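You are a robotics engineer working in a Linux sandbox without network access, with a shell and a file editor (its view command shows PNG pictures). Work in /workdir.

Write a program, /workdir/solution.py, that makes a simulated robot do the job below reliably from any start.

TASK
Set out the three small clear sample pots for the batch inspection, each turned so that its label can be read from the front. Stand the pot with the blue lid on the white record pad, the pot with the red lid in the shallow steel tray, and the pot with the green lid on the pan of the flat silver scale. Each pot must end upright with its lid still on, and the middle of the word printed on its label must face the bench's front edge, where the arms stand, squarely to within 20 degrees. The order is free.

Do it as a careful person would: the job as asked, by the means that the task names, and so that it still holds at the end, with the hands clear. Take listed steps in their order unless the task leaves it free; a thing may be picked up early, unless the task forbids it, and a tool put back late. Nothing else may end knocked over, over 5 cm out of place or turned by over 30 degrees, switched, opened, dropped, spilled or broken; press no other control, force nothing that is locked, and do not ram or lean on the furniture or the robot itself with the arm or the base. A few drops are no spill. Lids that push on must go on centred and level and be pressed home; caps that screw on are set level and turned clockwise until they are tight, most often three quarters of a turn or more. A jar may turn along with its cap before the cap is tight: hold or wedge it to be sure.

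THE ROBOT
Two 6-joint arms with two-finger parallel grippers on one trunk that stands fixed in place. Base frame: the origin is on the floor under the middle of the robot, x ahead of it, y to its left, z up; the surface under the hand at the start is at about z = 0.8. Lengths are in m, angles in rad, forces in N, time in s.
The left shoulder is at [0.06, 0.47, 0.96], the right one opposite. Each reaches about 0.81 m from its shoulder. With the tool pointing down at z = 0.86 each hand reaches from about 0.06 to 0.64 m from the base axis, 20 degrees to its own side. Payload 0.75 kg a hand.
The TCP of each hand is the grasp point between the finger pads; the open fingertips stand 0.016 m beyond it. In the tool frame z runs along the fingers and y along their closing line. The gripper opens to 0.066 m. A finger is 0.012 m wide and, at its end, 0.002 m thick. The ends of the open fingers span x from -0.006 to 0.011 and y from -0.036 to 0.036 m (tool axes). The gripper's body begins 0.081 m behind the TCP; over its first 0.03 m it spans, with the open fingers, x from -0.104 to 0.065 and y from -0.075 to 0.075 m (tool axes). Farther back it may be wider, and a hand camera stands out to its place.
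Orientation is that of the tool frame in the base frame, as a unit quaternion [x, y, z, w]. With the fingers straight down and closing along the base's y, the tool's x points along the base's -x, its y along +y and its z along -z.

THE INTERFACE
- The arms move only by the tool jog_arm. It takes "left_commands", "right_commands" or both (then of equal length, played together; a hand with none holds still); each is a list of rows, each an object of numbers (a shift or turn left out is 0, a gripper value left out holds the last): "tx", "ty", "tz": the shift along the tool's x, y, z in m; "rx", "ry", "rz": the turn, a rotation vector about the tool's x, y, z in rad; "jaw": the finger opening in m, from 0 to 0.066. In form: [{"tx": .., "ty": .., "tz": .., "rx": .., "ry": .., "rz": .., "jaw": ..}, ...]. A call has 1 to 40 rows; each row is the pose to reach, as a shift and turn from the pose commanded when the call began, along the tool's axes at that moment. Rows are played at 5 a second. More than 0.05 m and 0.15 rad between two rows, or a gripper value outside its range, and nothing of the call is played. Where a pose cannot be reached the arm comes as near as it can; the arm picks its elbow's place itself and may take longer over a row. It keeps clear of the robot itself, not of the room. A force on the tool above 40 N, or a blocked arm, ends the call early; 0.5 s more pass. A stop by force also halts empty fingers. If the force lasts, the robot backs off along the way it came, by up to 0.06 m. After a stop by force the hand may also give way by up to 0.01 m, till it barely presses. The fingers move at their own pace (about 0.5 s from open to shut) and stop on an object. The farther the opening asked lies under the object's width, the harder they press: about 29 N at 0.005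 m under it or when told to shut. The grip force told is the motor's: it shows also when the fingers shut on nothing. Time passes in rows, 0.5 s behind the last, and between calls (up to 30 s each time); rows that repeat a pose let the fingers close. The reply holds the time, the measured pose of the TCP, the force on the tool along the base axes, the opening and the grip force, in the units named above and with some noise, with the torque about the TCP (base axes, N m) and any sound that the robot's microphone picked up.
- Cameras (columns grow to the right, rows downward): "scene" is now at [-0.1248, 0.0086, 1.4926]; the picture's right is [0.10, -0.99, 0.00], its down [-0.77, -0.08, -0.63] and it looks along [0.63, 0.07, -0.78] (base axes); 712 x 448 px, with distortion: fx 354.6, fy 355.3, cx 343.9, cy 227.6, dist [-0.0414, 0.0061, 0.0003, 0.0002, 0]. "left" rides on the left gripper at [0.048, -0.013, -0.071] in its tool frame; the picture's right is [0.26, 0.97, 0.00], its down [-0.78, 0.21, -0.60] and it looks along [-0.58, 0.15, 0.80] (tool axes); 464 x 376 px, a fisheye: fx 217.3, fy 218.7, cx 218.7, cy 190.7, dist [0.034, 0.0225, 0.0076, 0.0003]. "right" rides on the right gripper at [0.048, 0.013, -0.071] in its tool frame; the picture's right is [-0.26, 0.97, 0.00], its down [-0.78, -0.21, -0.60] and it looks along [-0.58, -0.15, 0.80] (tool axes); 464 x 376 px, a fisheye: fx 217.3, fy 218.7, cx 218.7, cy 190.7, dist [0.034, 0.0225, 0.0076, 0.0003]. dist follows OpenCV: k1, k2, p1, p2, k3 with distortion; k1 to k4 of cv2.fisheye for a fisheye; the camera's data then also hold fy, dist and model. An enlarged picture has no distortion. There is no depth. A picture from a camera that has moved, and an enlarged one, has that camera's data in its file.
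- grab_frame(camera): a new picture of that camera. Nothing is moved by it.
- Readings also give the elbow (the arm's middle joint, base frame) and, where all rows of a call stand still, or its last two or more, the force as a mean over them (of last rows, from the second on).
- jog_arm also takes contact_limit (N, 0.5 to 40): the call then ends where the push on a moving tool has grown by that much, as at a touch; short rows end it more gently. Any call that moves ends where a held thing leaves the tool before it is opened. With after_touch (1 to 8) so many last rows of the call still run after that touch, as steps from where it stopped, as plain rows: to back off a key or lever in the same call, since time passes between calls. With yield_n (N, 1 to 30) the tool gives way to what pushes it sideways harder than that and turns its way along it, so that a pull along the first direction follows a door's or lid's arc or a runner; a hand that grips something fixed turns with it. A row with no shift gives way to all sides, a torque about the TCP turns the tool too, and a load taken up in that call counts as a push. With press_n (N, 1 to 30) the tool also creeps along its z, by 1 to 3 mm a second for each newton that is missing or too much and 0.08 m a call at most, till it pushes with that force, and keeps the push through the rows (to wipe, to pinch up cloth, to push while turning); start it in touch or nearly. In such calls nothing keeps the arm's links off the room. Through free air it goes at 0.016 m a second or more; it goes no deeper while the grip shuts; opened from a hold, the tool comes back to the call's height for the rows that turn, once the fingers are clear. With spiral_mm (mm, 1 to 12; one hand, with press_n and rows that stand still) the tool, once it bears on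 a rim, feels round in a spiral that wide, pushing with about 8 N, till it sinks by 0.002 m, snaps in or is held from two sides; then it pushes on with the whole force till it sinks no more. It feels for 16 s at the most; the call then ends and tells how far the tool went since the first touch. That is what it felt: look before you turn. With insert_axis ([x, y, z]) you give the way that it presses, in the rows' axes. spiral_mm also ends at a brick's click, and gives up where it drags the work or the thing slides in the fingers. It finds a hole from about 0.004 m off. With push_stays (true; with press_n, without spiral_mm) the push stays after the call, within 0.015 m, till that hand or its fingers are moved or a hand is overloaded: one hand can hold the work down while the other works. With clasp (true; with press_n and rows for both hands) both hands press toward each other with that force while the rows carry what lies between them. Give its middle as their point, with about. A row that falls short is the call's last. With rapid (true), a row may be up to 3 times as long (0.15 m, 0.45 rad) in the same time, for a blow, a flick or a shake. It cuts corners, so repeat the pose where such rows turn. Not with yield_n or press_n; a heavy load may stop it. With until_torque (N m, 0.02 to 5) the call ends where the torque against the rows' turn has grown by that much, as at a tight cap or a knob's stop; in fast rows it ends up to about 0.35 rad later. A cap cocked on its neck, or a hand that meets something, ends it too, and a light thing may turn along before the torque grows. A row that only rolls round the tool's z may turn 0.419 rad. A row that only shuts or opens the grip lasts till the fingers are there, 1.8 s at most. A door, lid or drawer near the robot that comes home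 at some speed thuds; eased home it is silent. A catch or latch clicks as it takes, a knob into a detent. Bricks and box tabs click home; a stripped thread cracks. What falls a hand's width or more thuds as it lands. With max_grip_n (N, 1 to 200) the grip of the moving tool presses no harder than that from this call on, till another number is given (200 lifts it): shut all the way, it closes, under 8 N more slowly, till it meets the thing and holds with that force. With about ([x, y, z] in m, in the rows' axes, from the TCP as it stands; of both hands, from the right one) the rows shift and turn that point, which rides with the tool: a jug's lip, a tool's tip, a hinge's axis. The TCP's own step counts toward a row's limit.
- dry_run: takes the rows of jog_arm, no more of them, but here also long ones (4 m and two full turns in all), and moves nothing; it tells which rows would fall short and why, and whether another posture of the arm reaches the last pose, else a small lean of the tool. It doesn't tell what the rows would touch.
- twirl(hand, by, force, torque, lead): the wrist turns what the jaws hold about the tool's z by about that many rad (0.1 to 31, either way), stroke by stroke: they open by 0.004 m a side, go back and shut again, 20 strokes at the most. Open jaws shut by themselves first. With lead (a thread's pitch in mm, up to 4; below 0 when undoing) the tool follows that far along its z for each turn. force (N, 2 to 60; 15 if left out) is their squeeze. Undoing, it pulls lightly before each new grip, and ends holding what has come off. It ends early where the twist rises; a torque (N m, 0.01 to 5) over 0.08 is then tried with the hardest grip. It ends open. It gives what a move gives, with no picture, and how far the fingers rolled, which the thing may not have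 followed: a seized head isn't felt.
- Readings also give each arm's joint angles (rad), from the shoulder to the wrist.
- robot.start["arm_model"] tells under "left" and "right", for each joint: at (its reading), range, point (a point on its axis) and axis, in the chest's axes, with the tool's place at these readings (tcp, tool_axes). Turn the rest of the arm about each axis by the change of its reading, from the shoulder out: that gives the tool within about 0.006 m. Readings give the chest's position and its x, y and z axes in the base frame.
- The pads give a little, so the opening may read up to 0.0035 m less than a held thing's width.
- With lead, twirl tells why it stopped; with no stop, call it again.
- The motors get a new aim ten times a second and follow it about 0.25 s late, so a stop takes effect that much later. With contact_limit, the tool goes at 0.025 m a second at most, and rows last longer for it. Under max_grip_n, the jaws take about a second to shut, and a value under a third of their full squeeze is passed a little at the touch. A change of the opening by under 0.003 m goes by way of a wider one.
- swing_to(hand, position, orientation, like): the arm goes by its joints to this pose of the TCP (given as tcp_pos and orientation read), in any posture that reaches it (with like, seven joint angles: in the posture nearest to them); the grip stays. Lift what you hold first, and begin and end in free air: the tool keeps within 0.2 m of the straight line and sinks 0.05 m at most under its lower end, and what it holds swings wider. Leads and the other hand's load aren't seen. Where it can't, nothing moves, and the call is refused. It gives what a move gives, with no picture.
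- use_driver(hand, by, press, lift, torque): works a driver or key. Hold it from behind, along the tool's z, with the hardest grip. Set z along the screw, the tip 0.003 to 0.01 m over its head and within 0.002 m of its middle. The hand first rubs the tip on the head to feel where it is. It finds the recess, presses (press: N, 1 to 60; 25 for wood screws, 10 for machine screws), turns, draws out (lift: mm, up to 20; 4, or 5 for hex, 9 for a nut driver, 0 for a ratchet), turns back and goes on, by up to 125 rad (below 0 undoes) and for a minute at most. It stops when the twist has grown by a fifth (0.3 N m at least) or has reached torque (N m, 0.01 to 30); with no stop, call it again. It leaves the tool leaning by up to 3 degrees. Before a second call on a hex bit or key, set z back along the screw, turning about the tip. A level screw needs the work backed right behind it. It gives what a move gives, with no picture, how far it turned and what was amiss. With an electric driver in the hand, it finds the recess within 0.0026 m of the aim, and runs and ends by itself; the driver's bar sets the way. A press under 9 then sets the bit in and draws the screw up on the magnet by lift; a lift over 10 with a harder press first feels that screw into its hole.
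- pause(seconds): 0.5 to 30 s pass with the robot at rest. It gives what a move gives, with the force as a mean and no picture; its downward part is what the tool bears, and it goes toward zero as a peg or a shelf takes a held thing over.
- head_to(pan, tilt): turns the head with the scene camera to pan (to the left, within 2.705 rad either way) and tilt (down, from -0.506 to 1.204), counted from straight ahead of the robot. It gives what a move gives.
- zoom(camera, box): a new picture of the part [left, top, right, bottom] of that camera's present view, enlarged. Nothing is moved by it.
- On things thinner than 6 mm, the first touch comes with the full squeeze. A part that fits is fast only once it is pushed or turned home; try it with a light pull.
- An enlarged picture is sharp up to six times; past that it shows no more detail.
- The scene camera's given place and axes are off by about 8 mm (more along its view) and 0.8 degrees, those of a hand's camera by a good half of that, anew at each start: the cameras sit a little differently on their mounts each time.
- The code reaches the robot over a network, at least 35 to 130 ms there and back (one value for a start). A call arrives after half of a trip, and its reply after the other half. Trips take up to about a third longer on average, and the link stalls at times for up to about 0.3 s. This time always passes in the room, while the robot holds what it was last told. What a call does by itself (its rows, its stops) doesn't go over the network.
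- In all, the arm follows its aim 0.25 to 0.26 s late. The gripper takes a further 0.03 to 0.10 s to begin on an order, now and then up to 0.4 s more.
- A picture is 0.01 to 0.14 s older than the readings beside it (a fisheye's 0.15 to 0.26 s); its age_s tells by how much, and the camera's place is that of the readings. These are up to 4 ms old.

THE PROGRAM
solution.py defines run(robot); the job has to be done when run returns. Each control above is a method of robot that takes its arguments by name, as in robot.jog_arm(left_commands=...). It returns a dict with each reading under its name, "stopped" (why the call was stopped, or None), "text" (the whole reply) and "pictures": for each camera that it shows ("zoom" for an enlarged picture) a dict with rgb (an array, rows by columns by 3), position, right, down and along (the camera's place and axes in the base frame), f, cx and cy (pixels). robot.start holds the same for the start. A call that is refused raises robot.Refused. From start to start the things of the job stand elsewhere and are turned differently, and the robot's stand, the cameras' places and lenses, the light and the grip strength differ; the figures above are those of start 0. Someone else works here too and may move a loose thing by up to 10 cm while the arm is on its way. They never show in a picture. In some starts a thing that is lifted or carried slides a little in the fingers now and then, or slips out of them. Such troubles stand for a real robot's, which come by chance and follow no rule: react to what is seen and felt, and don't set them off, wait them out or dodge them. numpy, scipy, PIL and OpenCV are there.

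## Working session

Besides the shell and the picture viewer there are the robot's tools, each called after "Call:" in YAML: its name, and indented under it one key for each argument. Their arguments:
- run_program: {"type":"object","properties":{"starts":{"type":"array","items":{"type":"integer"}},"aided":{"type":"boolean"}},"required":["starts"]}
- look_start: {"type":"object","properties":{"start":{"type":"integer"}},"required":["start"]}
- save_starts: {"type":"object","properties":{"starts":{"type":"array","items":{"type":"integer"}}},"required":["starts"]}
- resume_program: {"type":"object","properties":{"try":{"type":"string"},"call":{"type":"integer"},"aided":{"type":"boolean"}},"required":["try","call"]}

Start 0 reads:
t: 0.0
left_tcp_pos: [0.3815, 0.1723, 0.9824]
left_orientation: [0.001, 1.0, 0.005, -0.004]
left_force: [-0.1, -0.5, 0.5]
left_torque: [-0.01, -0.03, -0.02]
left_finger_gap: 0.0656
left_grasp_force: 0.0
left_joint angles: [0.747, 0.295, 0.0, 1.435, 0.0, 1.424, 0.745]
left_elbow: [0.1664, 0.3706, 1.2308]
right_tcp_pos: [0.2669, -0.1137, 1.0655]
right_orientation: [0.0, 1.0, -0.005, -0.003]
right_force: [-0.6, 0.0, 0.5]
right_torque: [0.03, -0.06, -0.01]
right_finger_gap: 0.066
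right_grasp_force: 0.1
right_joint angles: [1.045, 0.19, 0.0, 1.307, 0.0, 1.656, 1.044]
right_elbow: [0.1176, -0.3668, 1.242]
chest position: [0.0, -0.0, 0.9599]
chest axes: [[1.0, 0.0, 0.0], [0.0, 1.0, 0.0], [0.0, 0.0, 1.0]]
head pan, tilt: [0.103, 0.89]
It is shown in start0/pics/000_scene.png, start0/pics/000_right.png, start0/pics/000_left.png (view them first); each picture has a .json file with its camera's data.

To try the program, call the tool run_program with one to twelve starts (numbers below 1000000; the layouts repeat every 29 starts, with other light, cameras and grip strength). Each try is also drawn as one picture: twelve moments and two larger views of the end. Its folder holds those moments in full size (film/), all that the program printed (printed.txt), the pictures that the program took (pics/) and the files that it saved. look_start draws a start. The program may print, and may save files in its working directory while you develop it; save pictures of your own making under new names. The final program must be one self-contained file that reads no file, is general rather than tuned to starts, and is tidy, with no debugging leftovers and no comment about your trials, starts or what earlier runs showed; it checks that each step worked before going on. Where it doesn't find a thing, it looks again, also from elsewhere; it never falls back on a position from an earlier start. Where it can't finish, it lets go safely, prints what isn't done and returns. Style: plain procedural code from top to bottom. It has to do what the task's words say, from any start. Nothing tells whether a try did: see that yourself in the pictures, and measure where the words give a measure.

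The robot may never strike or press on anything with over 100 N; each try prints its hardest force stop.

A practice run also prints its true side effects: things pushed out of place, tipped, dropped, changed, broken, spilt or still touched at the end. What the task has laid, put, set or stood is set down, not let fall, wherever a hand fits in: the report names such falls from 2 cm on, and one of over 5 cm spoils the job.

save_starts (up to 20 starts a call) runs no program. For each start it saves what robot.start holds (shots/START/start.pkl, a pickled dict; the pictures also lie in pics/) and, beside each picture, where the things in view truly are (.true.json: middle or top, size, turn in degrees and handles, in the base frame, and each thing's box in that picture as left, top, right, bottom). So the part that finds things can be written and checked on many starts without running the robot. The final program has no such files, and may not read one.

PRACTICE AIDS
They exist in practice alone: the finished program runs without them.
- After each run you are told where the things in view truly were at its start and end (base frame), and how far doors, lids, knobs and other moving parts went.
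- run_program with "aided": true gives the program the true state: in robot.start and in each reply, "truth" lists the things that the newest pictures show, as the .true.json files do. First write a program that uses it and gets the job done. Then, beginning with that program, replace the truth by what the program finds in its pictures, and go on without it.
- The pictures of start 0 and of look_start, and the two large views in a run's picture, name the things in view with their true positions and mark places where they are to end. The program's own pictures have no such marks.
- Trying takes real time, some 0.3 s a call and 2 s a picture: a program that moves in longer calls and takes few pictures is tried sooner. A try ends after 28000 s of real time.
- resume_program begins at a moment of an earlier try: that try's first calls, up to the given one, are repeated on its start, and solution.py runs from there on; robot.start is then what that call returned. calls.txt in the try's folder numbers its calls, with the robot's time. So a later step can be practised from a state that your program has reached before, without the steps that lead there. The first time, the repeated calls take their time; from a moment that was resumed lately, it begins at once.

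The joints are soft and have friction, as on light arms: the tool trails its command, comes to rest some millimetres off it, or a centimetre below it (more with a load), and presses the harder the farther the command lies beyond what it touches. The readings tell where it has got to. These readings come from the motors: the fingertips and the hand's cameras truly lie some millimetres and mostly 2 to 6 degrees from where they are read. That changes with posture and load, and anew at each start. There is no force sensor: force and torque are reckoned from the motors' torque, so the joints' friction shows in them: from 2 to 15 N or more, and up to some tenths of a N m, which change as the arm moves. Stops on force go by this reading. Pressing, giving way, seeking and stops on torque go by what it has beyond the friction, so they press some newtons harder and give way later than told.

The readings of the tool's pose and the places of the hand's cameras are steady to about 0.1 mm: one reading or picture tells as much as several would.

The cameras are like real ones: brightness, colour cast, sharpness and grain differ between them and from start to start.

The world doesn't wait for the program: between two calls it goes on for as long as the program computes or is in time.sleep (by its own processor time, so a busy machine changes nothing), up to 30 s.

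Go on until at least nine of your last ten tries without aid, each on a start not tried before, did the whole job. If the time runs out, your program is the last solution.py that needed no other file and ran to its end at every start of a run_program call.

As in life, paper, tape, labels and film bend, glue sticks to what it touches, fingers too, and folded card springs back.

```bash
cd /workdir; ls -laR . | head -50; cat start0/pics/*.json; nproc; free -g; python3 -c "import cv2, numpy, scipy; print(cv2.__version__, numpy.__version__, scipy.__version__)"; pip list 2>/dev/null
```

```text
.:
total 16
drwxr-xr-x  4 agent agent 4096 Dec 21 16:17 .
drwxr-xr-x 22 root  root  4096 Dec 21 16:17 ..
drwxr-xr-x  2 agent agent 4096 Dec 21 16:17 pics
drwxr-xr-x  3 agent agent 4096 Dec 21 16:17 start0

./pics:
total 8
drwxr-xr-x 2 agent agent 4096 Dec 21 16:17 .
drwxr-xr-x 4 agent agent 4096 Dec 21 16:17 ..

./start0:
total 12
drwxr-xr-x 3 agent agent 4096 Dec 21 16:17 .
drwxr-xr-x 4 agent agent 4096 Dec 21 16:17 ..
drwxr-xr-x 2 agent agent 4096 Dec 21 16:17 pics

./start0/pics:
total 956
drwxr-xr-x 2 agent agent   4096 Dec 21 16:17 .
drwxr-xr-x 3 agent agent   4096 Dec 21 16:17 ..
-rw-r--r-- 1 agent agent    270 Jan  1  1970 000_left.json
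-rw-r--r-- 1 agent agent 255460 Jan  1  1970 000_left.png
-rw-r--r-- 1 agent agent    273 Jan  1  1970 000_right.json
-rw-r--r-- 1 agent agent 250217 Jan  1  1970 000_right.png
-rw-r--r-- 1 agent agent    276 Jan  1  1970 000_scene.json
-rw-r--r-- 1 agent agent 445148 Jan  1  1970 000_scene.png
{"position": [0.3338, 0.1589, 1.0534], "right": [-0.255, 0.9669, 0.0094], "down": [0.7815, 0.2003, 0.5909], "along": [0.5694, 0.158, -0.8067], "f": 217.3, "cx": 218.7, "cy": 190.7, "fy": 218.7, "dist": [0.034, 0.0225, 0.0076, 0.0003], "model": "fisheye", "age_s": 0.202}{"position": [0.2203, -0.0999, 1.1367], "right": [0.2554, 0.9667, -0.0129], "down": [0.7794, -0.198, 0.5944], "along": [0.5721, -0.1619, -0.804], "f": 217.3, "cx": 218.7, "cy": 190.7, "fy": 218.7, "dist": [0.034, 0.0225, 0.0076, 0.0003], "model": "fisheye", "age_s": 0.224}{"position": [-0.1248, 0.0086, 1.4926], "right": [0.1034, -0.9946, 0.0], "down": [-0.7729, -0.0804, -0.6294], "along": [0.626, 0.0651, -0.7771], "f": 354.6, "cx": 343.9, "cy": 227.6, "fy": 355.3, "dist": [-0.0414, 0.0061, 0.0003, 0.0002, 0], "model": "radial", "age_s": 0.047}2
               total        used        free      shared  buff/cache   available
Mem:               3           0           3           0           0           3
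Swap:              0           0           0
4.12.0 2.3.5 1.16.1
```

View /workdir/start0/pics/000_scene.png

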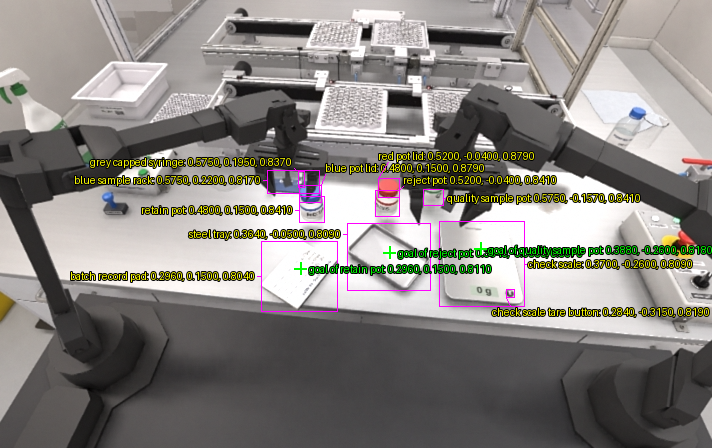

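View /workdir/start0/pics/000_right.png

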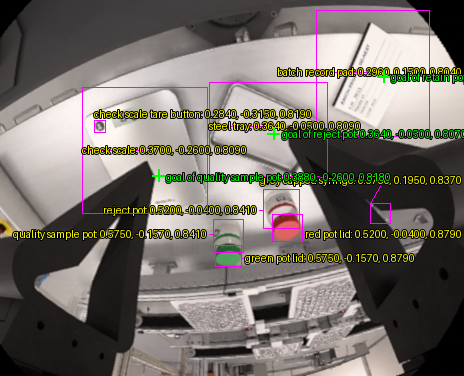

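View /workdir/start0/pics/000_left.png

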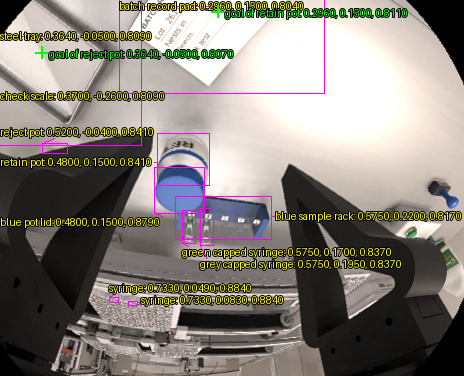

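Call:
save_starts:
  starts: [0,1,2,3,4,5,6,7,8,9,10,11,12,13,14,15,16,17,18,19]

```text
shots/0: start.pkl, pics/000_scene.true.json, pics/000_right.true.json, pics/000_left.true.json
shots/1: start.pkl, pics/000_scene.true.json, pics/000_right.true.json, pics/000_left.true.json
shots/2: start.pkl, pics/000_scene.true.json, pics/000_right.true.json, pics/000_left.true.json
shots/3: start.pkl, pics/000_scene.true.json, pics/000_right.true.json, pics/000_left.true.json
shots/4: start.pkl, pics/000_scene.true.json, pics/000_right.true.json, pics/000_left.true.json
shots/5: start.pkl, pics/000_scene.true.json, pics/000_right.true.json, pics/000_left.true.json
shots/6: start.pkl, pics/000_scene.true.json, pics/000_right.true.json, pics/000_left.true.json
shots/7: start.pkl, pics/000_scene.true.json, pics/000_right.true.json, pics/000_left.true.json
shots/8: start.pkl, pics/000_scene.true.json, pics/000_right.true.json, pics/000_left.true.json
shots/9: start.pkl, pics/000_scene.true.json, pics/000_right.true.json, pics/000_left.true.json
shots/10: start.pkl, pics/000_scene.true.json, pics/000_right.true.json, pics/000_left.true.json
shots/11: start.pkl, pics/000_scene.true.json, pics/000_right.true.json, pics/000_left.true.json
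shots/12: start.pkl, pics/000_scene.true.json, pics/000_right.true.json, pics/000_left.true.json
shots/13: start.pkl, pics/000_scene.true.json, pics/000_right.true.json, pics/000_left.true.json
shots/14: start.pkl, pics/000_scene.true.json, pics/000_right.true.json, pics/000_left.true.json
shots/15: start.pkl, pics/000_scene.true.json, pics/000_right.true.json, pics/000_left.true.json
shots/16: start.pkl, pics/000_scene.true.json, pics/000_right.true.json, pics/000_left.true.json
shots/17: start.pkl, pics/000_scene.true.json, pics/000_right.true.json, pics/000_left.true.json
shots/18: start.pkl, pics/000_scene.true.json, pics/000_right.true.json, pics/000_left.true.json
shots/19: start.pkl, pics/000_scene.true.json, pics/000_right.true.json, pics/000_left.true.json
```

```bash
cd /workdir; ls -R shots/0; cat shots/0/pics/000_scene.true.json; python3 -c "
import pickle
d=pickle.load(open('shots/0/start.pkl','rb'))
for k,v in d.items():
    if k=='pictures':
        for c,p in v.items(): print(c,{a:(b if a!='rgb' else b.shape) for a,b in p.items()})
    else: print(k,repr(v))
"
```

```text
shots/0:
pics
start.pkl

shots/0/pics:
000_left.json
000_left.png
000_left.true.json
000_right.json
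000_right.png
000_right.true.json
000_scene.json
000_scene.png
000_scene.true.json
{"time_s": 0.0, "things": [{"name": "retain pot", "centre": [0.48, 0.15, 0.841], "size": [0.06, 0.06, 0.083], "yaw": -35.0, "tilt": 0, "foot_top_z": [0.8, 0.883], "box": [299, 196, 324, 222]}, {"name": "batch record pad", "centre": [0.296, 0.15, 0.804], "size": [0.148, 0.105, 0.008], "yaw": 153.0, "tilt": 0, "foot_top_z": [0.8, 0.808], "box": [261, 241, 337, 311]}, {"name": "reject pot", "centre": [0.52, -0.04, 0.841], "size": [0.06, 0.06, 0.083], "yaw": -145.0, "tilt": 0, "foot_top_z": [0.8, 0.883], "box": [375, 190, 399, 216]}, {"name": "steel tray", "centre": [0.364, -0.05, 0.809], "size": [0.17, 0.11, 0.018], "yaw": 57.0, "tilt": 0, "foot_top_z": [0.8, 0.818], "box": [347, 223, 430, 290]}, {"name": "quality sample pot", "centre": [0.575, -0.157, 0.841], "size": [0.06, 0.06, 0.083], "yaw": -35.0, "tilt": 0, "foot_top_z": [0.8, 0.883], "box": [423, 189, 443, 205]}, {"name": "check scale pan", "top": [0.388, -0.26, 0.818], "size": [0.146, 0.14], "yaw": -90.0}, {"name": "blue pot lid", "centre": [0.48, 0.15, 0.879], "size": [0.051, 0.051, 0.015], "yaw": -35.0, "tilt": 0, "foot_top_z": [0.871, 0.886], "box": [299, 185, 321, 202]}, {"name": "green capped syringe", "centre": [0.575, 0.17, 0.837], "size": [0.017, 0.017, 0.064], "yaw": -90.0, "tilt": 0, "foot_top_z": [0.805, 0.869]}, {"name": "grey capped syringe", "centre": [0.575, 0.195, 0.837], "size": [0.017, 0.017, 0.064], "yaw": -90.0, "tilt": 0, "foot_top_z": [0.805, 0.869], "box": [298, 171, 304, 187]}, {"name": "blue sample rack", "centre": [0.575, 0.22, 0.817], "size": [0.14, 0.048, 0.035], "yaw": -90.0, "tilt": 0, "foot_top_z": [0.8, 0.835], "box": [267, 170, 319, 193]}, {"name": "red pot lid", "centre": [0.52, -0.04, 0.879], "size":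 [0.051, 0.051, 0.015], "yaw": -145.0, "tilt": 0, "foot_top_z": [0.871, 0.886], "box": [378, 178, 399, 197]}, {"name": "check scale", "centre": [0.37, -0.26, 0.809], "size": [0.17, 0.22, 0.018], "yaw": -90.0, "tilt": 0, "foot_top_z": [0.8, 0.818], "box": [439, 221, 524, 306]}, {"name": "check scale tare button", "centre": [0.284, -0.315, 0.819], "handles": [[0.284, -0.315, 0.821]], "moves": "slides", "axis": [0.0, 0.0, -1.0], "now": -0.0, "shut_open": [0.0, 0.002], "box": [506, 289, 514, 297]}, {"name": "green pot lid", "centre": [0.575, -0.157, 0.879], "size": [0.051, 0.051, 0.015], "yaw": -35.0, "tilt": 0, "foot_top_z": [0.871, 0.886]}, {"name": "syringe", "centre": [0.733, 0.083, 0.884], "size": [0.017, 0.017, 0.064], "yaw": -90.0, "tilt": 0, "foot_top_z": [0.852, 0.916]}, {"name": "syringe", "centre": [0.733, 0.049, 0.884], "size": [0.017, 0.017, 0.064], "yaw": -90.0, "tilt": 0, "foot_top_z": [0.852, 0.916]}]}stopped None
text 't: 0.0\nleft_tcp_pos: [0.3815, 0.1723, 0.9824]\nleft_orientation: [0.001, 1.0, 0.005, -0.004]\nleft_force: [-0.1, -0.5, 0.5]\nleft_torque: [-0.01, -0.03, -0.02]\nleft_finger_gap: 0.0656\nleft_grasp_force: 0.0\nleft_joint angles: [0.747, 0.295, 0.0, 1.435, 0.0, 1.424, 0.745]\nleft_elbow: [0.1664, 0.3706, 1.2308]\nright_tcp_pos: [0.2669, -0.1137, 1.0655]\nright_orientation: [0.0, 1.0, -0.005, -0.003]\nright_force: [-0.6, 0.0, 0.5]\nright_torque: [0.03, -0.06, -0.01]\nright_finger_gap: 0.066\nright_grasp_force: 0.1\nright_joint angles: [1.045, 0.19, 0.0, 1.307, 0.0, 1.656, 1.044]\nright_elbow: [0.1176, -0.3668, 1.242]\nchest position: [0.0, -0.0, 0.9599]\nchest axes: [[1.0, 0.0, 0.0], [0.0, 1.0, 0.0], [0.0, 0.0, 1.0]]\nhead pan, tilt: [0.103, 0.89]'
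t 0.0
left_tcp_pos [0.3815, 0.1723, 0.9824]
left_orientation [0.001, 1.0, 0.005, -0.004]
left_force [-0.1, -0.5, 0.5]
left_torque [-0.01, -0.03, -0.02]
left_finger_gap 0.0656
left_grasp_force 0.0
left_joint angles [0.747, 0.295, 0.0, 1.435, 0.0, 1.424, 0.745]
left_elbow [0.1664, 0.3706, 1.2308]
right_tcp_pos [0.2669, -0.1137, 1.0655]
right_orientation [0.0, 1.0, -0.005, -0.003]
right_force [-0.6, 0.0, 0.5]
right_torque [0.03, -0.06, -0.01]
right_finger_gap 0.066
right_grasp_force 0.1
right_joint angles [1.045, 0.19, 0.0, 1.307, 0.0, 1.656, 1.044]
right_elbow [0.1176, -0.3668, 1.242]
chest position [0.0, -0.0, 0.9599]
chest axes [[1.0, 0.0, 0.0], [0.0, 1.0, 0.0], [0.0, 0.0, 1.0]]
head pan, tilt [0.103, 0.89]
scene {'position': array([-0.1248,  0.0086,  1.4926]), 'right': array([ 0.1034, -0.9946,  0.    ]), 'down': array([-0.7729, -0.0804, -0.6294]), 'along': array([ 0.626 ,  0.0651, -0.7771]), 'f': 354.6, 'cx': 343.9, 'cy': 227.6, 'fy': 355.3, 'dist': array([-0.0414,  0.0061,  0.0003,  0.0002,  0.    ]), 'model': 'radial', 'age_s': 0.047, 'rgb': (448, 712, 3)}
right {'position': array([ 0.2203, -0.0999,  1.1367]), 'right': array([ 0.2554,  0.9667, -0.0129]), 'down': array([ 0.7794, -0.198 ,  0.5944]), 'along': array([ 0.5721, -0.1619, -0.804 ]), 'f': 217.3, 'cx': 218.7, 'cy': 190.7, 'fy': 218.7, 'dist': array([0.034 , 0.0225, 0.0076, 0.0003]), 'model': 'fisheye', 'age_s': 0.224, 'rgb': (376, 464, 3)}
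left {'position': array([0.3338, 0.1589, 1.0534]), 'right': array([-0.255 ,  0.9669,  0.0094]), 'down': array([0.7815, 0.2003, 0.5909]), 'along': array([ 0.5694,  0.158 , -0.8067]), 'f': 217.3, 'cx': 218.7, 'cy': 190.7, 'fy': 218.7, 'dist': array([0.034 , 0.0225, 0.0076, 0.0003]), 'model': 'fisheye', 'age_s': 0.202, 'rgb': (376, 464, 3)}
arm_model {'left': {'at': [0.74718, 0.29531, 0.0, 1.43518, 0.00035, 1.42349, 0.74508], 'range': [[-3.05433, 3.05433], [-1.81514, 1.22173], [0.0, 0.0], [0.03491, 3.10669], [-3.05433, 3.05433], [-1.8326, 2.19911], [-3.05433, 3.05433]], 'point': [[0.06, 0.47, -0.048], [0.06, 0.47, 0.0], [0.06, 0.47, 0.0], [0.1658, 0.372, 0.2697], [0.3107, 0.2378, 0.2379], [0.3831, 0.1707, 0.222], [0.3822, 0.1715, 0.1173]], 'axis': [[0.0, 0.0, -1.0], [0.6796, 0.7336, 0.0], [0.0, 0.0, 0.0], [0.6796, 0.7336, 0.0], [-0.7243, 0.6709, 0.159], [0.6795, 0.7336, -0.0003], [0.0093, -0.0082, 0.9999]], 'slides': [False, False, False, False, False, False, False], 'tcp': [0.3814, 0.1723, 0.0223], 'tool_axes': [[-1.0, 0.0013, 0.0085], [0.0013, 1.0, 0.0082], [-0.0085, 0.0082, -0.9999]]}, 'right': {'at': [1.04493, 0.19059, 0.0, 1.30725, 0.00017, 1.65614, 1.04371], 'range': [[-3.05433, 3.05433], [-1.81514, 1.22173], [0.0, 0.0], [0.03491, 3.10669], [-3.05433, 3.05433], [-1.8326, 2.19911], [-3.05433, 3.05433]], 'point': [[0.06, -0.47, -0.0481], [0.06, -0.47, 0.0], [0.06, -0.47, 0.0], [0.1179, -0.3703, 0.2833], [0.218, -0.1978, 0.2979], [0.2681, -0.1115, 0.3052], [0.2674, -0.1126, 0.2005]], 'axis': [[0.0, 0.0, 1.0], [-0.8649, 0.502, 0.0], [0.0, 0.0, 0.0], [-0.8649, 0.502, 0.0], [0.5006, 0.8626, 0.0731], [-0.8649, 0.502, 0.0001], [-0.0062, -0.0105, -0.9999]], 'slides': [False, False, False, False, False, False, False], 'tcp': [0.2669, -0.1136, 0.1055], 'tool_axes': [[-1.0, -0.0004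, 0.0054], [-0.0004, 0.9999, -0.0105], [-0.0054, -0.0105, -0.9999]]}}
```

View /workdir/shots/0/pics/000_scene.png

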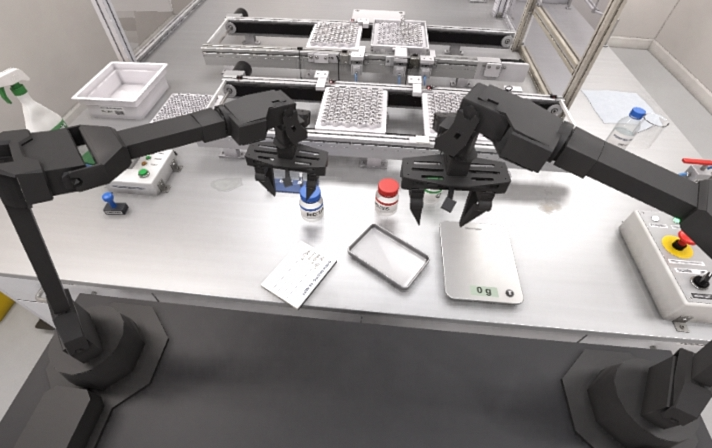

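Call:
save_starts:
  starts: [20,21,22,23,24,25,26,27,28]

```text
shots/20: start.pkl, pics/000_scene.true.json, pics/000_right.true.json, pics/000_left.true.json
shots/21: start.pkl, pics/000_scene.true.json, pics/000_right.true.json, pics/000_left.true.json
shots/22: start.pkl, pics/000_scene.true.json, pics/000_right.true.json, pics/000_left.true.json
shots/23: start.pkl, pics/000_scene.true.json, pics/000_right.true.json, pics/000_left.true.json
shots/24: start.pkl, pics/000_scene.true.json, pics/000_right.true.json, pics/000_left.true.json
shots/25: start.pkl, pics/000_scene.true.json, pics/000_right.true.json, pics/000_left.true.json
shots/26: start.pkl, pics/000_scene.true.json, pics/000_right.true.json, pics/000_left.true.json
shots/27: start.pkl, pics/000_scene.true.json, pics/000_right.true.json, pics/000_left.true.json
shots/28: start.pkl, pics/000_scene.true.json, pics/000_right.true.json, pics/000_left.true.json
```

```bash
cd /workdir; mkdir -p dev; cat > dev/mont.py <<'E'
import cv2, numpy as np, sys
def montage(ims, cols, path):
    h=max(i.shape[0] for i in ims); w=max(i.shape[1] for i in ims)
    rows=(len(ims)+cols-1)//cols
    M=np.zeros((rows*h,cols*w,3),np.uint8)
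    for k,i in enumerate(ims):
        M[(k//cols)*h:(k//cols)*h+i.shape[0],(k%cols)*w:(k%cols)*w+i.shape[1]]=i
    cv2.imwrite(path,M)
E
python3 - <<'E'
import sys; sys.path.insert(0,'dev')
from mont import *
import json,pickle
ims=[]
for s in range(1,13):
    i=cv2.imread(f'shots/{s}/pics/000_scene.png'); i=cv2.resize(i,None,fx=.8,fy=.8,interpolation=cv2.INTER_AREA); cv2.putText(i,str(s),(5,25),0,1,(0,0,255),2); ims.append(i)
montage(ims,3,'dev/m1.png')
names=['retain pot','reject pot','quality sample pot','batch record pad','steel tray','check scale','check scale pan','blue sample rack']
allnames=set()
for s in range(29):
    T={}
    for c in ['scene','left','right']:
        try:
            for t in json.load(open(f'shots/{s}/pics/000_{c}.true.json'))['things']: T[t['name']]=t
        except Exception as e: pass
    allnames|=set(T)
    print(s,' | '.join('%.3f %6.3f %4d'%(*(T[n].get('centre') or T[n]['top'])[:2],T[n]['yaw']) if n in T else '-----' for n in names))
print(allnames)
E
```

```text
0 0.480  0.150  -35 | 0.520 -0.040 -145 | 0.575 -0.157  -35 | 0.296  0.150  153 | 0.364 -0.050   57 | 0.370 -0.260  -90 | 0.388 -0.260  -90 | 0.575  0.220  -90
1 0.480  0.200  -35 | 0.520  0.010 -145 | 0.575 -0.107  -35 | 0.319  0.244 -107 | 0.333 -0.004   -2 | 0.370 -0.210  -90 | 0.388 -0.210  -90 | 0.575  0.270  -90
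2 0.480  0.100  -35 | 0.520 -0.090 -145 | 0.575 -0.207  -35 | 0.281  0.151  -69 | 0.317 -0.083  -67 | 0.370 -0.310  -90 | 0.388 -0.310  -90 | 0.575  0.170  -90
3 0.480  0.200  -35 | 0.520  0.010 -145 | 0.575 -0.107  -35 | 0.342  0.333 -101 | 0.357  0.030  -84 | 0.370 -0.210  -90 | 0.388 -0.210  -90 | 0.575  0.270  -90
4 0.480  0.150  -35 | 0.520 -0.040 -145 | 0.575 -0.157  -35 | 0.329  0.192  -14 | 0.385 -0.065  103 | 0.370 -0.260  -90 | 0.388 -0.260  -90 | 0.575  0.220  -90
5 0.480  0.150  -35 | 0.520 -0.040 -145 | 0.575 -0.157  -35 | 0.338  0.173  -53 | 0.360 -0.096 -174 | 0.370 -0.260  -90 | 0.388 -0.260  -90 | 0.575  0.220  -90
6 0.530  0.150  -35 | 0.570 -0.040 -145 | 0.625 -0.157  -35 | 0.369  0.265  -42 | 0.360 -0.029  -63 | 0.420 -0.260  -90 | 0.438 -0.260  -90 | -----
7 0.480  0.150  -35 | 0.520 -0.040 -145 | 0.575 -0.157  -35 | 0.320  0.219  151 | 0.337 -0.021 -112 | 0.370 -0.260  -90 | 0.388 -0.260  -90 | 0.575  0.220  -90
8 0.480  0.100  -35 | 0.520 -0.090 -145 | 0.575 -0.207  -35 | 0.314  0.050    4 | 0.311 -0.118 -163 | 0.370 -0.310  -90 | 0.388 -0.310  -90 | 0.575  0.170  -90
9 0.480  0.100  -35 | 0.520 -0.090 -145 | 0.575 -0.207  -35 | 0.269  0.122 -103 | 0.342 -0.082  -50 | 0.370 -0.310  -90 | 0.388 -0.310  -90 | 0.575  0.170  -90
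10 0.480  0.150  -35 | 0.520 -0.040 -145 | 0.575 -0.157  -35 | 0.338  0.120  101 | 0.358 -0.098   -5 | 0.370 -0.260  -90 | 0.388 -0.260  -90 | 0.575  0.220  -90
11 0.530  0.150  -35 | 0.570 -0.040 -145 | 0.625 -0.157  -35 | 0.333  0.140  -95 | 0.383 -0.042  175 | 0.420 -0.260  -90 | 0.438 -0.260  -90 | -----
12 0.530  0.200  -35 | 0.570  0.010 -145 | 0.625 -0.107  -35 | 0.321  0.205  -94 | 0.355 -0.011  118 | 0.420 -0.210  -90 | 0.438 -0.210  -90 | -----
13 0.480  0.150  -35 | 0.520 -0.040 -145 | 0.575 -0.157  -35 | 0.363  0.249  -87 | 0.343 -0.058   76 | 0.370 -0.260  -90 | 0.388 -0.260  -90 | 0.575  0.220  -90
14 0.480  0.150  -35 | 0.520 -0.040 -145 | 0.575 -0.157  -35 | 0.409  0.291   35 | 0.299 -0.067   -5 | 0.370 -0.260  -90 | 0.388 -0.260  -90 | 0.575  0.220  -90
15 0.480  0.100  -35 | 0.520 -0.090 -145 | 0.575 -0.207  -35 | 0.369  0.230  166 | 0.319 -0.106   83 | 0.370 -0.310  -90 | 0.388 -0.310  -90 | 0.575  0.170  -90
16 0.480  0.100  -35 | 0.520 -0.090 -145 | 0.575 -0.207  -35 | 0.308  0.082 -100 | 0.320 -0.107 -159 | 0.370 -0.310  -90 | 0.388 -0.310  -90 | 0.575  0.170  -90
17 0.480  0.150  -35 | 0.520 -0.040 -145 | 0.575 -0.157  -35 | 0.283  0.263   48 | 0.285 -0.059  -91 | 0.370 -0.260  -90 | 0.388 -0.260  -90 | -----
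18 0.530  0.150  -35 | 0.570 -0.040 -145 | 0.625 -0.157  -35 | 0.393  0.280 -167 | 0.399  0.016  -77 | 0.420 -0.260  -90 | 0.438 -0.260  -90 | -----
19 0.480  0.200  -35 | 0.520  0.010 -145 | 0.575 -0.107  -35 | 0.304  0.199   13 | 0.323 -0.026 -165 | 0.370 -0.210  -90 | 0.388 -0.210  -90 | 0.575  0.270  -90
20 0.530  0.200  -35 | 0.570  0.010 -145 | 0.625 -0.107  -35 | 0.366  0.226  -28 | 0.341  0.049 -177 | 0.420 -0.210  -90 | 0.438 -0.210  -90 | 0.625  0.270  -90
21 0.480  0.150  -35 | 0.520 -0.040 -145 | 0.575 -0.157  -35 | 0.315  0.220  -74 | 0.318 -0.009  -81 | 0.370 -0.260  -90 | 0.388 -0.260  -90 | -----
22 0.480  0.150  -35 | 0.520 -0.040 -145 | 0.575 -0.157  -35 | 0.316  0.155 -139 | 0.367 -0.049   -5 | 0.370 -0.260  -90 | 0.388 -0.260  -90 | 0.575  0.220  -90
23 0.480  0.100  -35 | 0.520 -0.090 -145 | 0.575 -0.207  -35 | 0.289  0.137  -33 | 0.334 -0.070  131 | 0.370 -0.310  -90 | 0.388 -0.310  -90 | 0.575  0.170  -90
24 0.480  0.150  -35 | 0.520 -0.040 -145 | 0.575 -0.157  -35 | 0.288  0.220  -29 | 0.346  0.024   99 | 0.370 -0.260  -90 | 0.388 -0.260  -90 | 0.575  0.220  -90
25 0.530  0.200  -35 | 0.570  0.010 -145 | 0.625 -0.107  -35 | 0.398  0.200  -92 | 0.386  0.003  -89 | 0.420 -0.210  -90 | 0.438 -0.210  -90 | 0.625  0.270  -90
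26 0.480  0.150  -35 | 0.520 -0.040 -145 | 0.575 -0.157  -35 | 0.291  0.144  -86 | 0.367 -0.024   -1 | 0.370 -0.260  -90 | 0.388 -0.260  -90 | 0.575  0.220  -90
27 0.530  0.200  -35 | 0.570  0.010 -145 | 0.625 -0.107  -35 | 0.385  0.227  -28 | 0.365 -0.023 -152 | 0.420 -0.210  -90 | 0.438 -0.210  -90 | 0.625  0.270  -90
28 0.480  0.200  -35 | 0.520  0.010 -145 | 0.575 -0.107  -35 | 0.271  0.207  -84 | 0.332 -0.007   56 | 0.370 -0.210  -90 | 0.388 -0.210  -90 | 0.575  0.270  -90
{'grey capped syringe', 'blue sample rack', 'check scale tare button', 'batch record pad', 'quality sample pot', 'syringe', 'steel tray', 'green pot lid', 'check scale', 'leak tester lid', 'green capped syringe', 'red pot lid', 'check scale pan', 'spray bottle trigger', 'reject pot', 'retain pot', 'top left drawer', 'sponge', 'pre-inked stamp', 'blue pot lid', 'green start button'}
```

View /workdir/dev/m1.png

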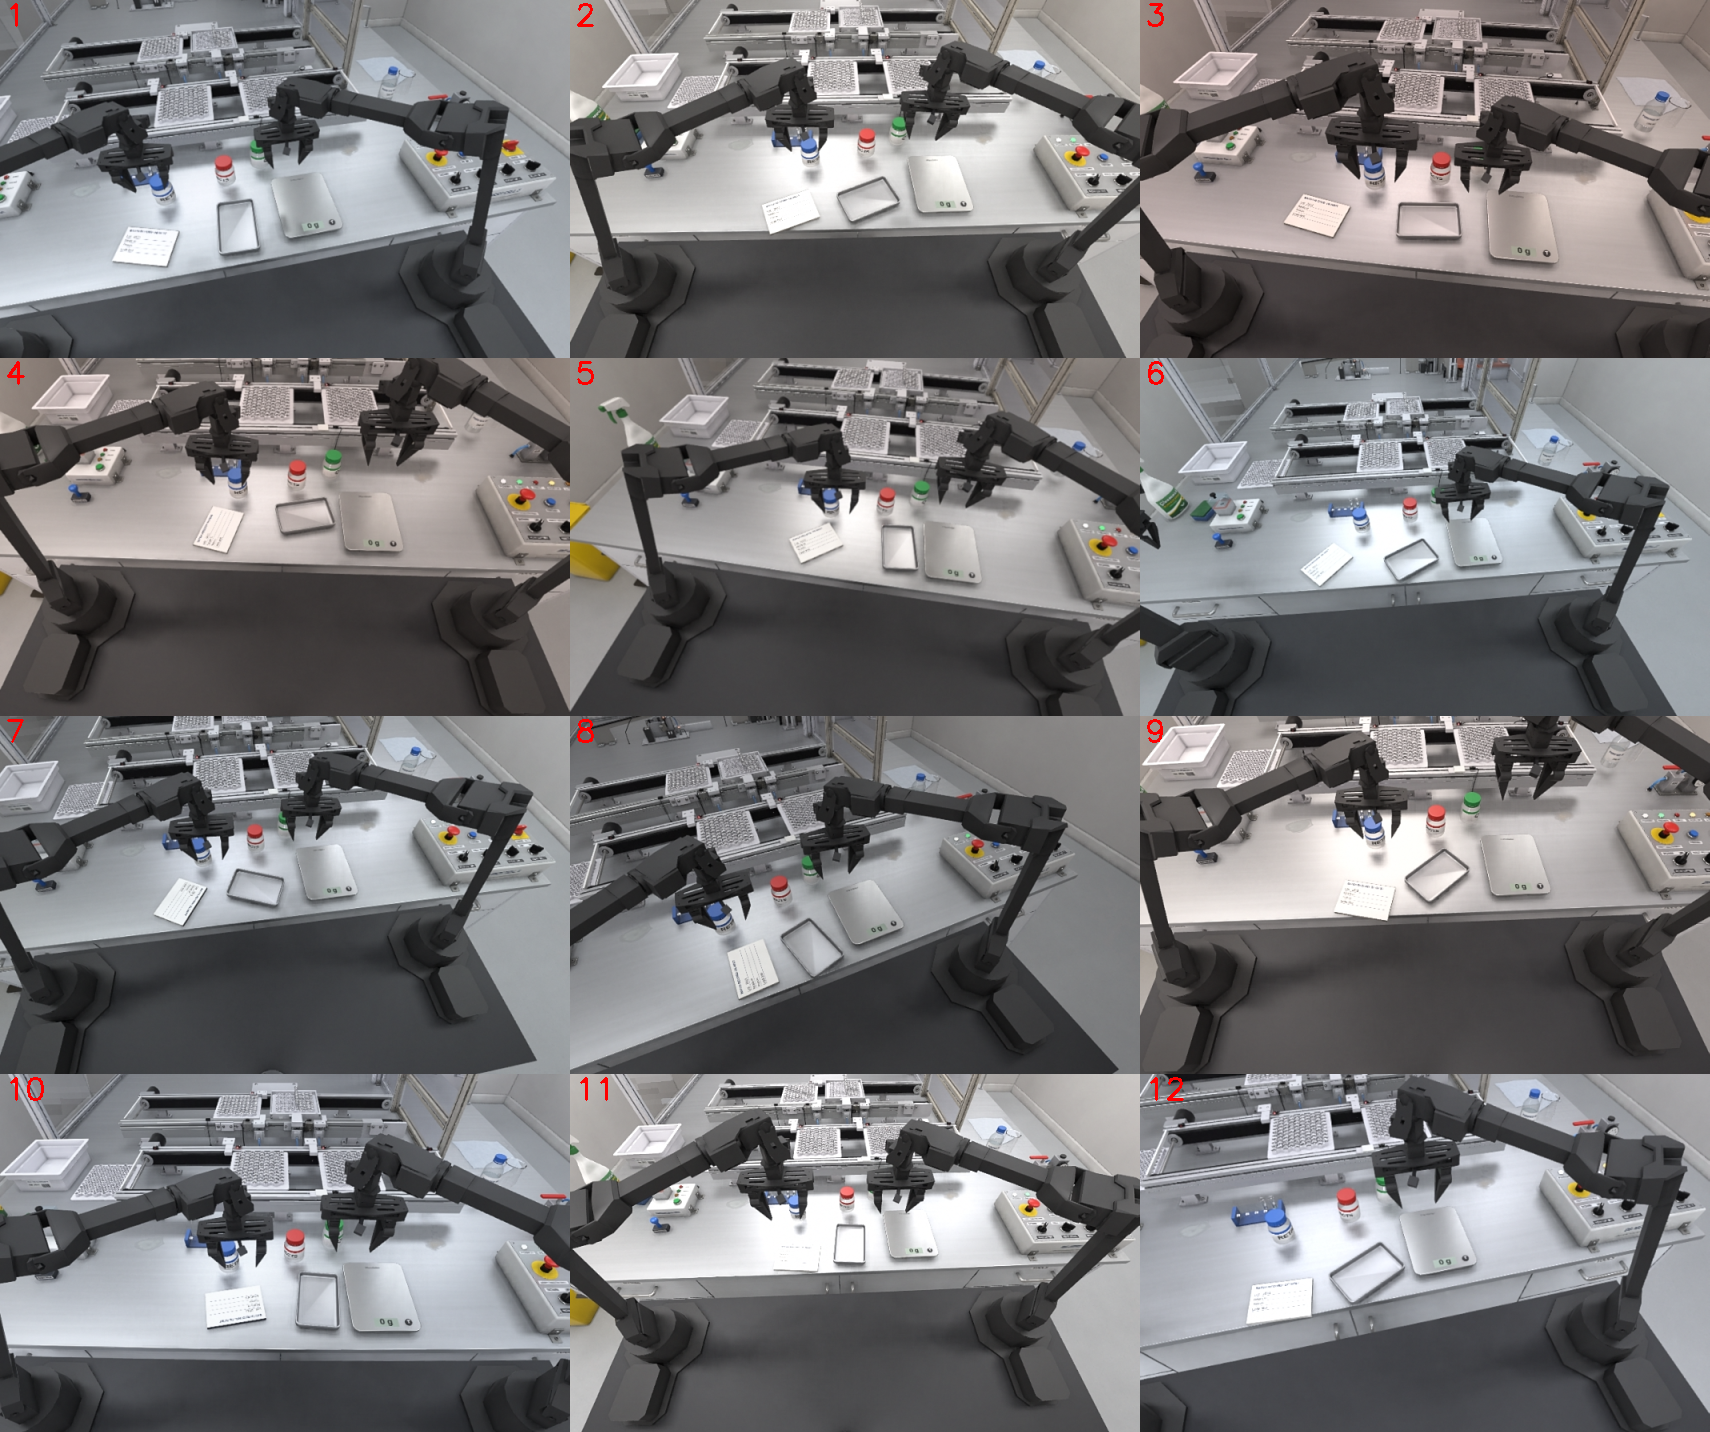

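```bash
cd /workdir; python3 - <<'E'
import sys; sys.path.insert(0,'dev')
from mont import *
import json,pickle
ims=[]
for s in range(13,29):
    i=cv2.imread(f'shots/{s}/pics/000_scene.png'); i=cv2.resize(i,None,fx=.62,fy=.62,interpolation=cv2.INTER_AREA); cv2.putText(i,str(s),(5,25),0,1,(0,0,255),2); ims.append(i)
montage(ims,4,'dev/m1.png')
for s in range(29):
    d=pickle.load(open(f'shots/{s}/start.pkl','rb'))
    p=d['pictures']['scene']
    print(s,d['left_tcp_pos'],np.round(d['left_orientation'],2),d['right_tcp_pos'],np.round(d['right_orientation'],2),d['head pan, tilt'],p['position'],p['f'],p['rgb'].shape[:2], d['pictures']['left']['f'])
E
```

```text
0 [0.3815, 0.1723, 0.9824] [ 0.  1.  0. -0.] [0.2669, -0.1137, 1.0655] [ 0.  1. -0. -0.] [0.103, 0.89] [-0.1248  0.0086  1.4926] 354.6 (448, 712) 217.3
1 [0.3737, 0.1881, 0.9825] [ 0.  1.  0. -0.] [0.3888, -0.1541, 0.9812] [-0.  1. -0. -0.] [-0.208, 0.852] [-0.1238 -0.0175  1.4959] 357.1 (448, 712) 217.3
2 [0.3429, 0.09, 1.016] [ 0.    1.    0.01 -0.  ] [0.3611, -0.2117, 1.0345] [-0.  1. -0. -0.] [-0.016, 0.927] [-1.2670e-01 -1.3000e-03  1.4897e+00] 338.0 (448, 712) 217.3
3 [0.2617, 0.1264, 1.08] [ 0.  1.  0. -0.] [0.341, -0.094, 0.9812] [ 0.  1. -0. -0.] [0.103, 0.836] [-0.1215  0.0089  1.4972] 394.2 (448, 712) 217.3
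4 [0.3278, 0.1343, 1.0147] [ 0.  1.  0. -0.] [0.3555, -0.2203, 1.064] [-0.  1. -0. -0.] [0.033, 1.012] [-0.1325  0.0025  1.4831] 343.8 (448, 712) 217.3
5 [0.3399, 0.0979, 0.9807] [ 0.  1.  0. -0.] [0.3672, -0.2001, 1.0346] [-0.  1. -0. -0.] [0.15, 0.944] [-0.1287  0.0119  1.4882] 322.4 (448, 712) 217.3
6 [0.3317, 0.7102, 1.0067] [-0.    1.   -0.01 -0.02] [0.3785, -0.1769, 0.9816] [-0.  1. -0. -0.] [-0.084, 0.883] [-0.1242 -0.0069  1.4932] 298.8 (448, 712) 217.3
7 [0.3408, 0.0927, 0.9807] [ 0.  1.  0. -0.] [0.3786, -0.1768, 0.9818] [-0.  1. -0. -0.] [-0.145, 1.004] [-0.1327 -0.0108  1.4837] 321.9 (448, 712) 217.3
8 [0.3491, 0.0576, 0.9802] [ 0.    1.    0.01 -0.  ] [0.3552, -0.221, 1.03] [-0.  1. -0. -0.] [-0.415, 0.838] [-0.1284 -0.0346  1.4971] 353.0 (448, 712) 217.3
9 [0.3481, 0.0658, 0.9808] [ 0.  1.  0. -0.] [0.344, -0.2381, 1.0928] [ 0.  1. -0. -0.] [-0.056, 1.035] [-0.1343 -0.004   1.4814] 349.1 (448, 712) 217.3
10 [0.3412, 0.0937, 0.9814] [ 0.  1.  0. -0.] [0.3237, -0.1437, 1.0545] [-0.  1. -0. -0.] [0.024, 0.836] [-0.1211  0.0021  1.4972] 399.6 (448, 712) 217.3
11 [0.2661, 0.1164, 1.0864] [ 0.    1.    0.01 -0.  ] [0.3169, -0.1574, 1.0474] [-0.  1. -0. -0.] [-0.049, 0.977] [-0.1302 -0.0038  1.4856] 301.5 (448, 712) 217.3
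12 [0.3191, 0.7252, 1.0313] [ 0.    1.   -0.01 -0.01] [0.3303, -0.1277, 1.0571] [ 0.  1. -0. -0.] [-0.229, 0.937] [-0.1294 -0.018   1.4888] 401.5 (448, 712) 217.3
13 [0.2622, 0.1246, 1.0764] [ 0.    1.    0.01 -0.  ] [0.3606, -0.2123, 1.0069] [ 0.  1. -0. -0.] [-0.124, 0.941] [-0.1283 -0.0098  1.4885] 343.3 (448, 712) 217.3
14 [0.3258, 0.1394, 1.0324] [ 0.  1.  0. -0.] [0.4137, -0.229, 1.0047] [ 0.  1. -0. -0.] [-0.091, 0.939] [-0.1278 -0.0071  1.4887] 385.9 (448, 712) 217.3
15 [0.3386, 0.1051, 1.0284] [ 0.    1.    0.01 -0.  ] [0.3504, -0.2282, 1.0763] [-0.  1. -0. -0.] [-0.298, 0.902] [-0.1288 -0.0239  1.4916] 317.2 (448, 712) 217.3
16 [0.2882, 0.0336, 1.0442] [ 0.    1.    0.01 -0.  ] [0.3568, -0.2912, 1.0549] [-0.  1. -0. -0.] [-0.251, 0.918] [-0.1286 -0.0201  1.4904] 358.5 (448, 712) 217.3
17 [0.2663, 0.1161, 1.0803] [ 0.  1.  0. -0.] [0.3717, -0.1916, 1.0023] [ 0.  1. -0. -0.] [0.188, 0.942] [-0.1291  0.0149  1.4884] 391.3 (448, 712) 217.3
18 [0.3271, 0.7168, 1.0278] [ 0.    1.   -0.01 -0.01] [0.3825, -0.1689, 0.9817] [-0.  1. -0. -0.] [-0.068, 0.878] [-0.1238 -0.0056  1.4937] 316.3 (448, 712) 217.3
19 [0.3283, 0.1331, 1.0363] [ 0.    1.    0.01 -0.  ] [0.3355, -0.1135, 1.0519] [ 0.  1. -0. -0.] [-0.072, 0.738] [-0.1161 -0.0064  1.5059] 331.8 (448, 712) 217.3
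20 [0.3028, 0.1841, 1.0964] [ 0.  1.  0. -0.] [0.3306, -0.1271, 1.0391] [-0.  1. -0. -0.] [-0.175, 0.991] [-0.1323 -0.0131  1.4846] 342.2 (448, 712) 217.3
21 [0.334, 0.7061, 0.9694] [ 0.    1.   -0.01 -0.02] [0.2606, -0.1274, 1.0758] [-0.  1. -0. -0.] [0.017, 0.833] [-0.1209  0.0015  1.4975] 296.7 (448, 712) 217.3
22 [0.2647, 0.1186, 1.0721] [ 0.  1.  0. -0.] [0.3028, -0.1841, 1.1123] [-0.  1. -0. -0.] [-0.087, 1.016] [-0.1331 -0.0064  1.4827] 363.1 (448, 712) 217.3
23 [0.3505, 0.052, 1.0232] [ 0.    1.    0.01 -0.  ] [0.3696, -0.1962, 1.0058] [ 0.  1. -0. -0.] [-0.276, 0.819] [-0.1234 -0.0237  1.4987] 319.2 (448, 712) 217.3
24 [0.3267, 0.1371, 1.0619] [ 0.  1.  0. -0.] [0.321, -0.149, 1.0524] [-0.  1. -0. -0.] [0.052, 0.916] [-0.1262  0.0042  1.4905] 391.7 (448, 712) 217.3
25 [0.316, 0.1605, 1.0803] [ 0.  1.  0. -0.] [0.2693, -0.108, 1.0603] [-0.    1.   -0.01 -0.  ] [0.176, 0.878] [-0.1249  0.0146  1.4936] 390.5 (448, 712) 217.3
26 [0.3444, 0.0828, 1.0286] [ 0.  1.  0. -0.] [0.363, -0.2077, 1.0359] [-0.  1. -0. -0.] [0.103, 1.072] [-0.1373  0.0072  1.4787] 295.8 (448, 712) 217.3
27 [0.3718, 0.1924, 1.0168] [ 0.  1.  0. -0.] [0.3283, -0.132, 1.0598] [-0.  1. -0. -0.] [0.265, 1.075] [-0.1397  0.0183  1.4785] 306.9 (448, 712) 217.3
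28 [0.3868, 0.1578, 0.9812] [ 0.  1.  0. -0.] [0.2755, -0.0895, 1.0574] [ 0.  1. -0. -0.] [0.159, 0.99] [-0.1318  0.0121  1.4848] 359.3 (448, 712) 217.3
```

View /workdir/dev/m1.png

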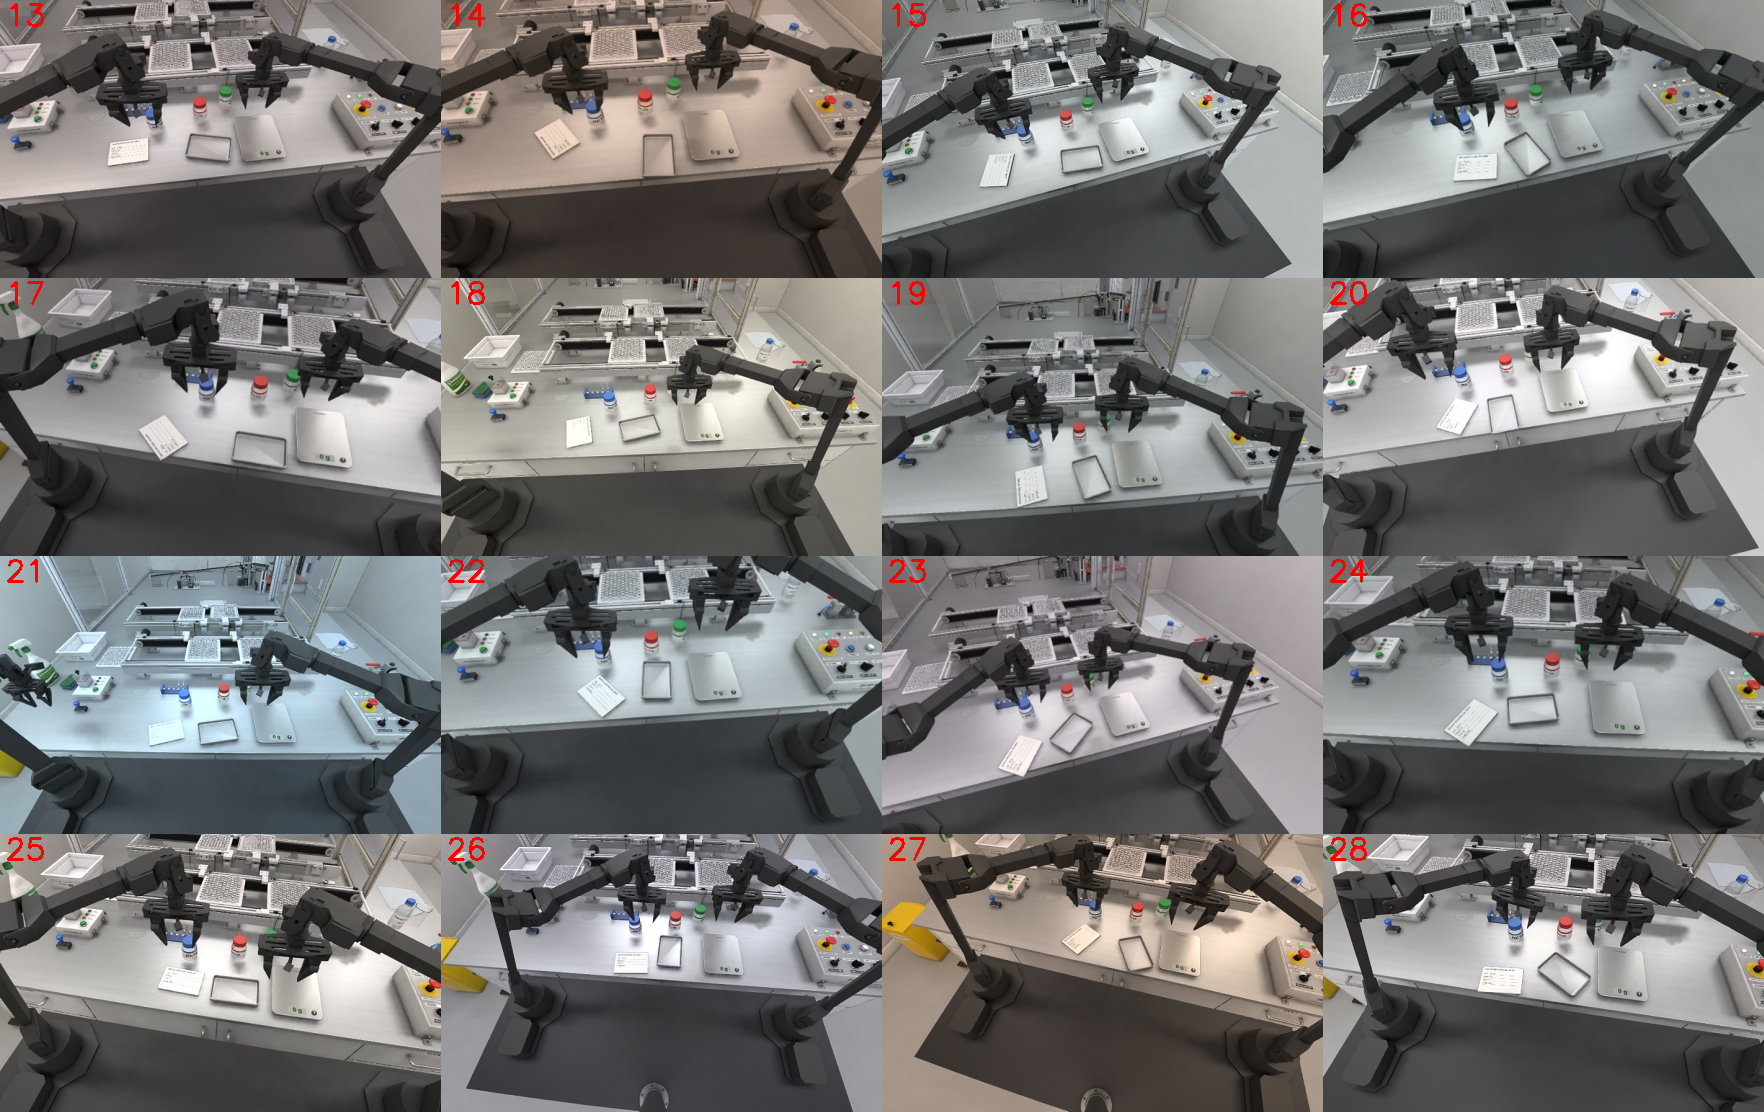

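```bash
cd /workdir; cat > solution.py <<'E'
import numpy as np, cv2, pickle
from scipy.spatial.transform import Rotation as Rot

def project(p, X):
    d=np.atleast_2d(X)-p['position']
    x,y,z=d@p['right'],d@p['down'],d@p['along']
    return np.c_[p['cx']+p['f']*x/z,p['cy']+p['f']*y/z]

def run(robot):
    log=[]
    def rec(r,name):
        log.append((name,r)); print('---',name); print(r['text']); return r
    r=rec(robot.swing_to(hand='left',position=[0.25,0.45,1.08],orientation=[0,1,0,0]),'swl')
    r=rec(robot.swing_to(hand='right',position=[0.25,-0.50,1.08],orientation=[0,1,0,0]),'swr')
    r=rec(robot.head_to(pan=0,tilt=0.87),'head')
    r=rec(robot.grab_frame(camera='scene'),'scene')
    p=r['pictures']['scene']
    T={t['name']:t for t in r['truth']} if isinstance(r['truth'],list) else None
    print(r['truth'])
    for n,c,h in [('b',[.48,.15,.84],30),('r',[.52,-.04,.84],30),('g',[.575,-.157,.84],30),('pad',[.296,.15,.8],60),('tray',[.364,-.05,.8],60),('scale',[.37,-.26,.8],70)]:
        u,v=project(p,np.array(c))[0]
        z=rec(robot.zoom(camera='scene',box=[int(u-h),int(v-h),int(u+h),int(v+h)]),n)
        print({a:(b if a!='rgb' else b.shape) for a,b in z['pictures']['zoom'].items()})
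    z=rec(robot.zoom(camera='scene',box=[200,130,540,340]),'all')
    print({a:(b if a!='rgb' else b.shape) for a,b in z['pictures']['zoom'].items()})
    r=rec(robot.swing_to(hand='left',position=[0.48,0.15,0.96],orientation=[0,1,0,0]),'swl')
    r=rec(robot.grab_frame(camera='left'),'left')
    r=rec(robot.jog_arm(left_commands=[{'tz':0.02},{'tz':0.04},{'tz':0.04}]),'jog')
    print(r['pictures'].keys())
    r=rec(robot.grab_frame(camera='left'),'left')
    r=rec(robot.zoom(camera='left',box=[100,60,340,300]),'leftz')
    pickle.dump(log,open('log.pkl','wb'))
E
```

```text
(no output)
```

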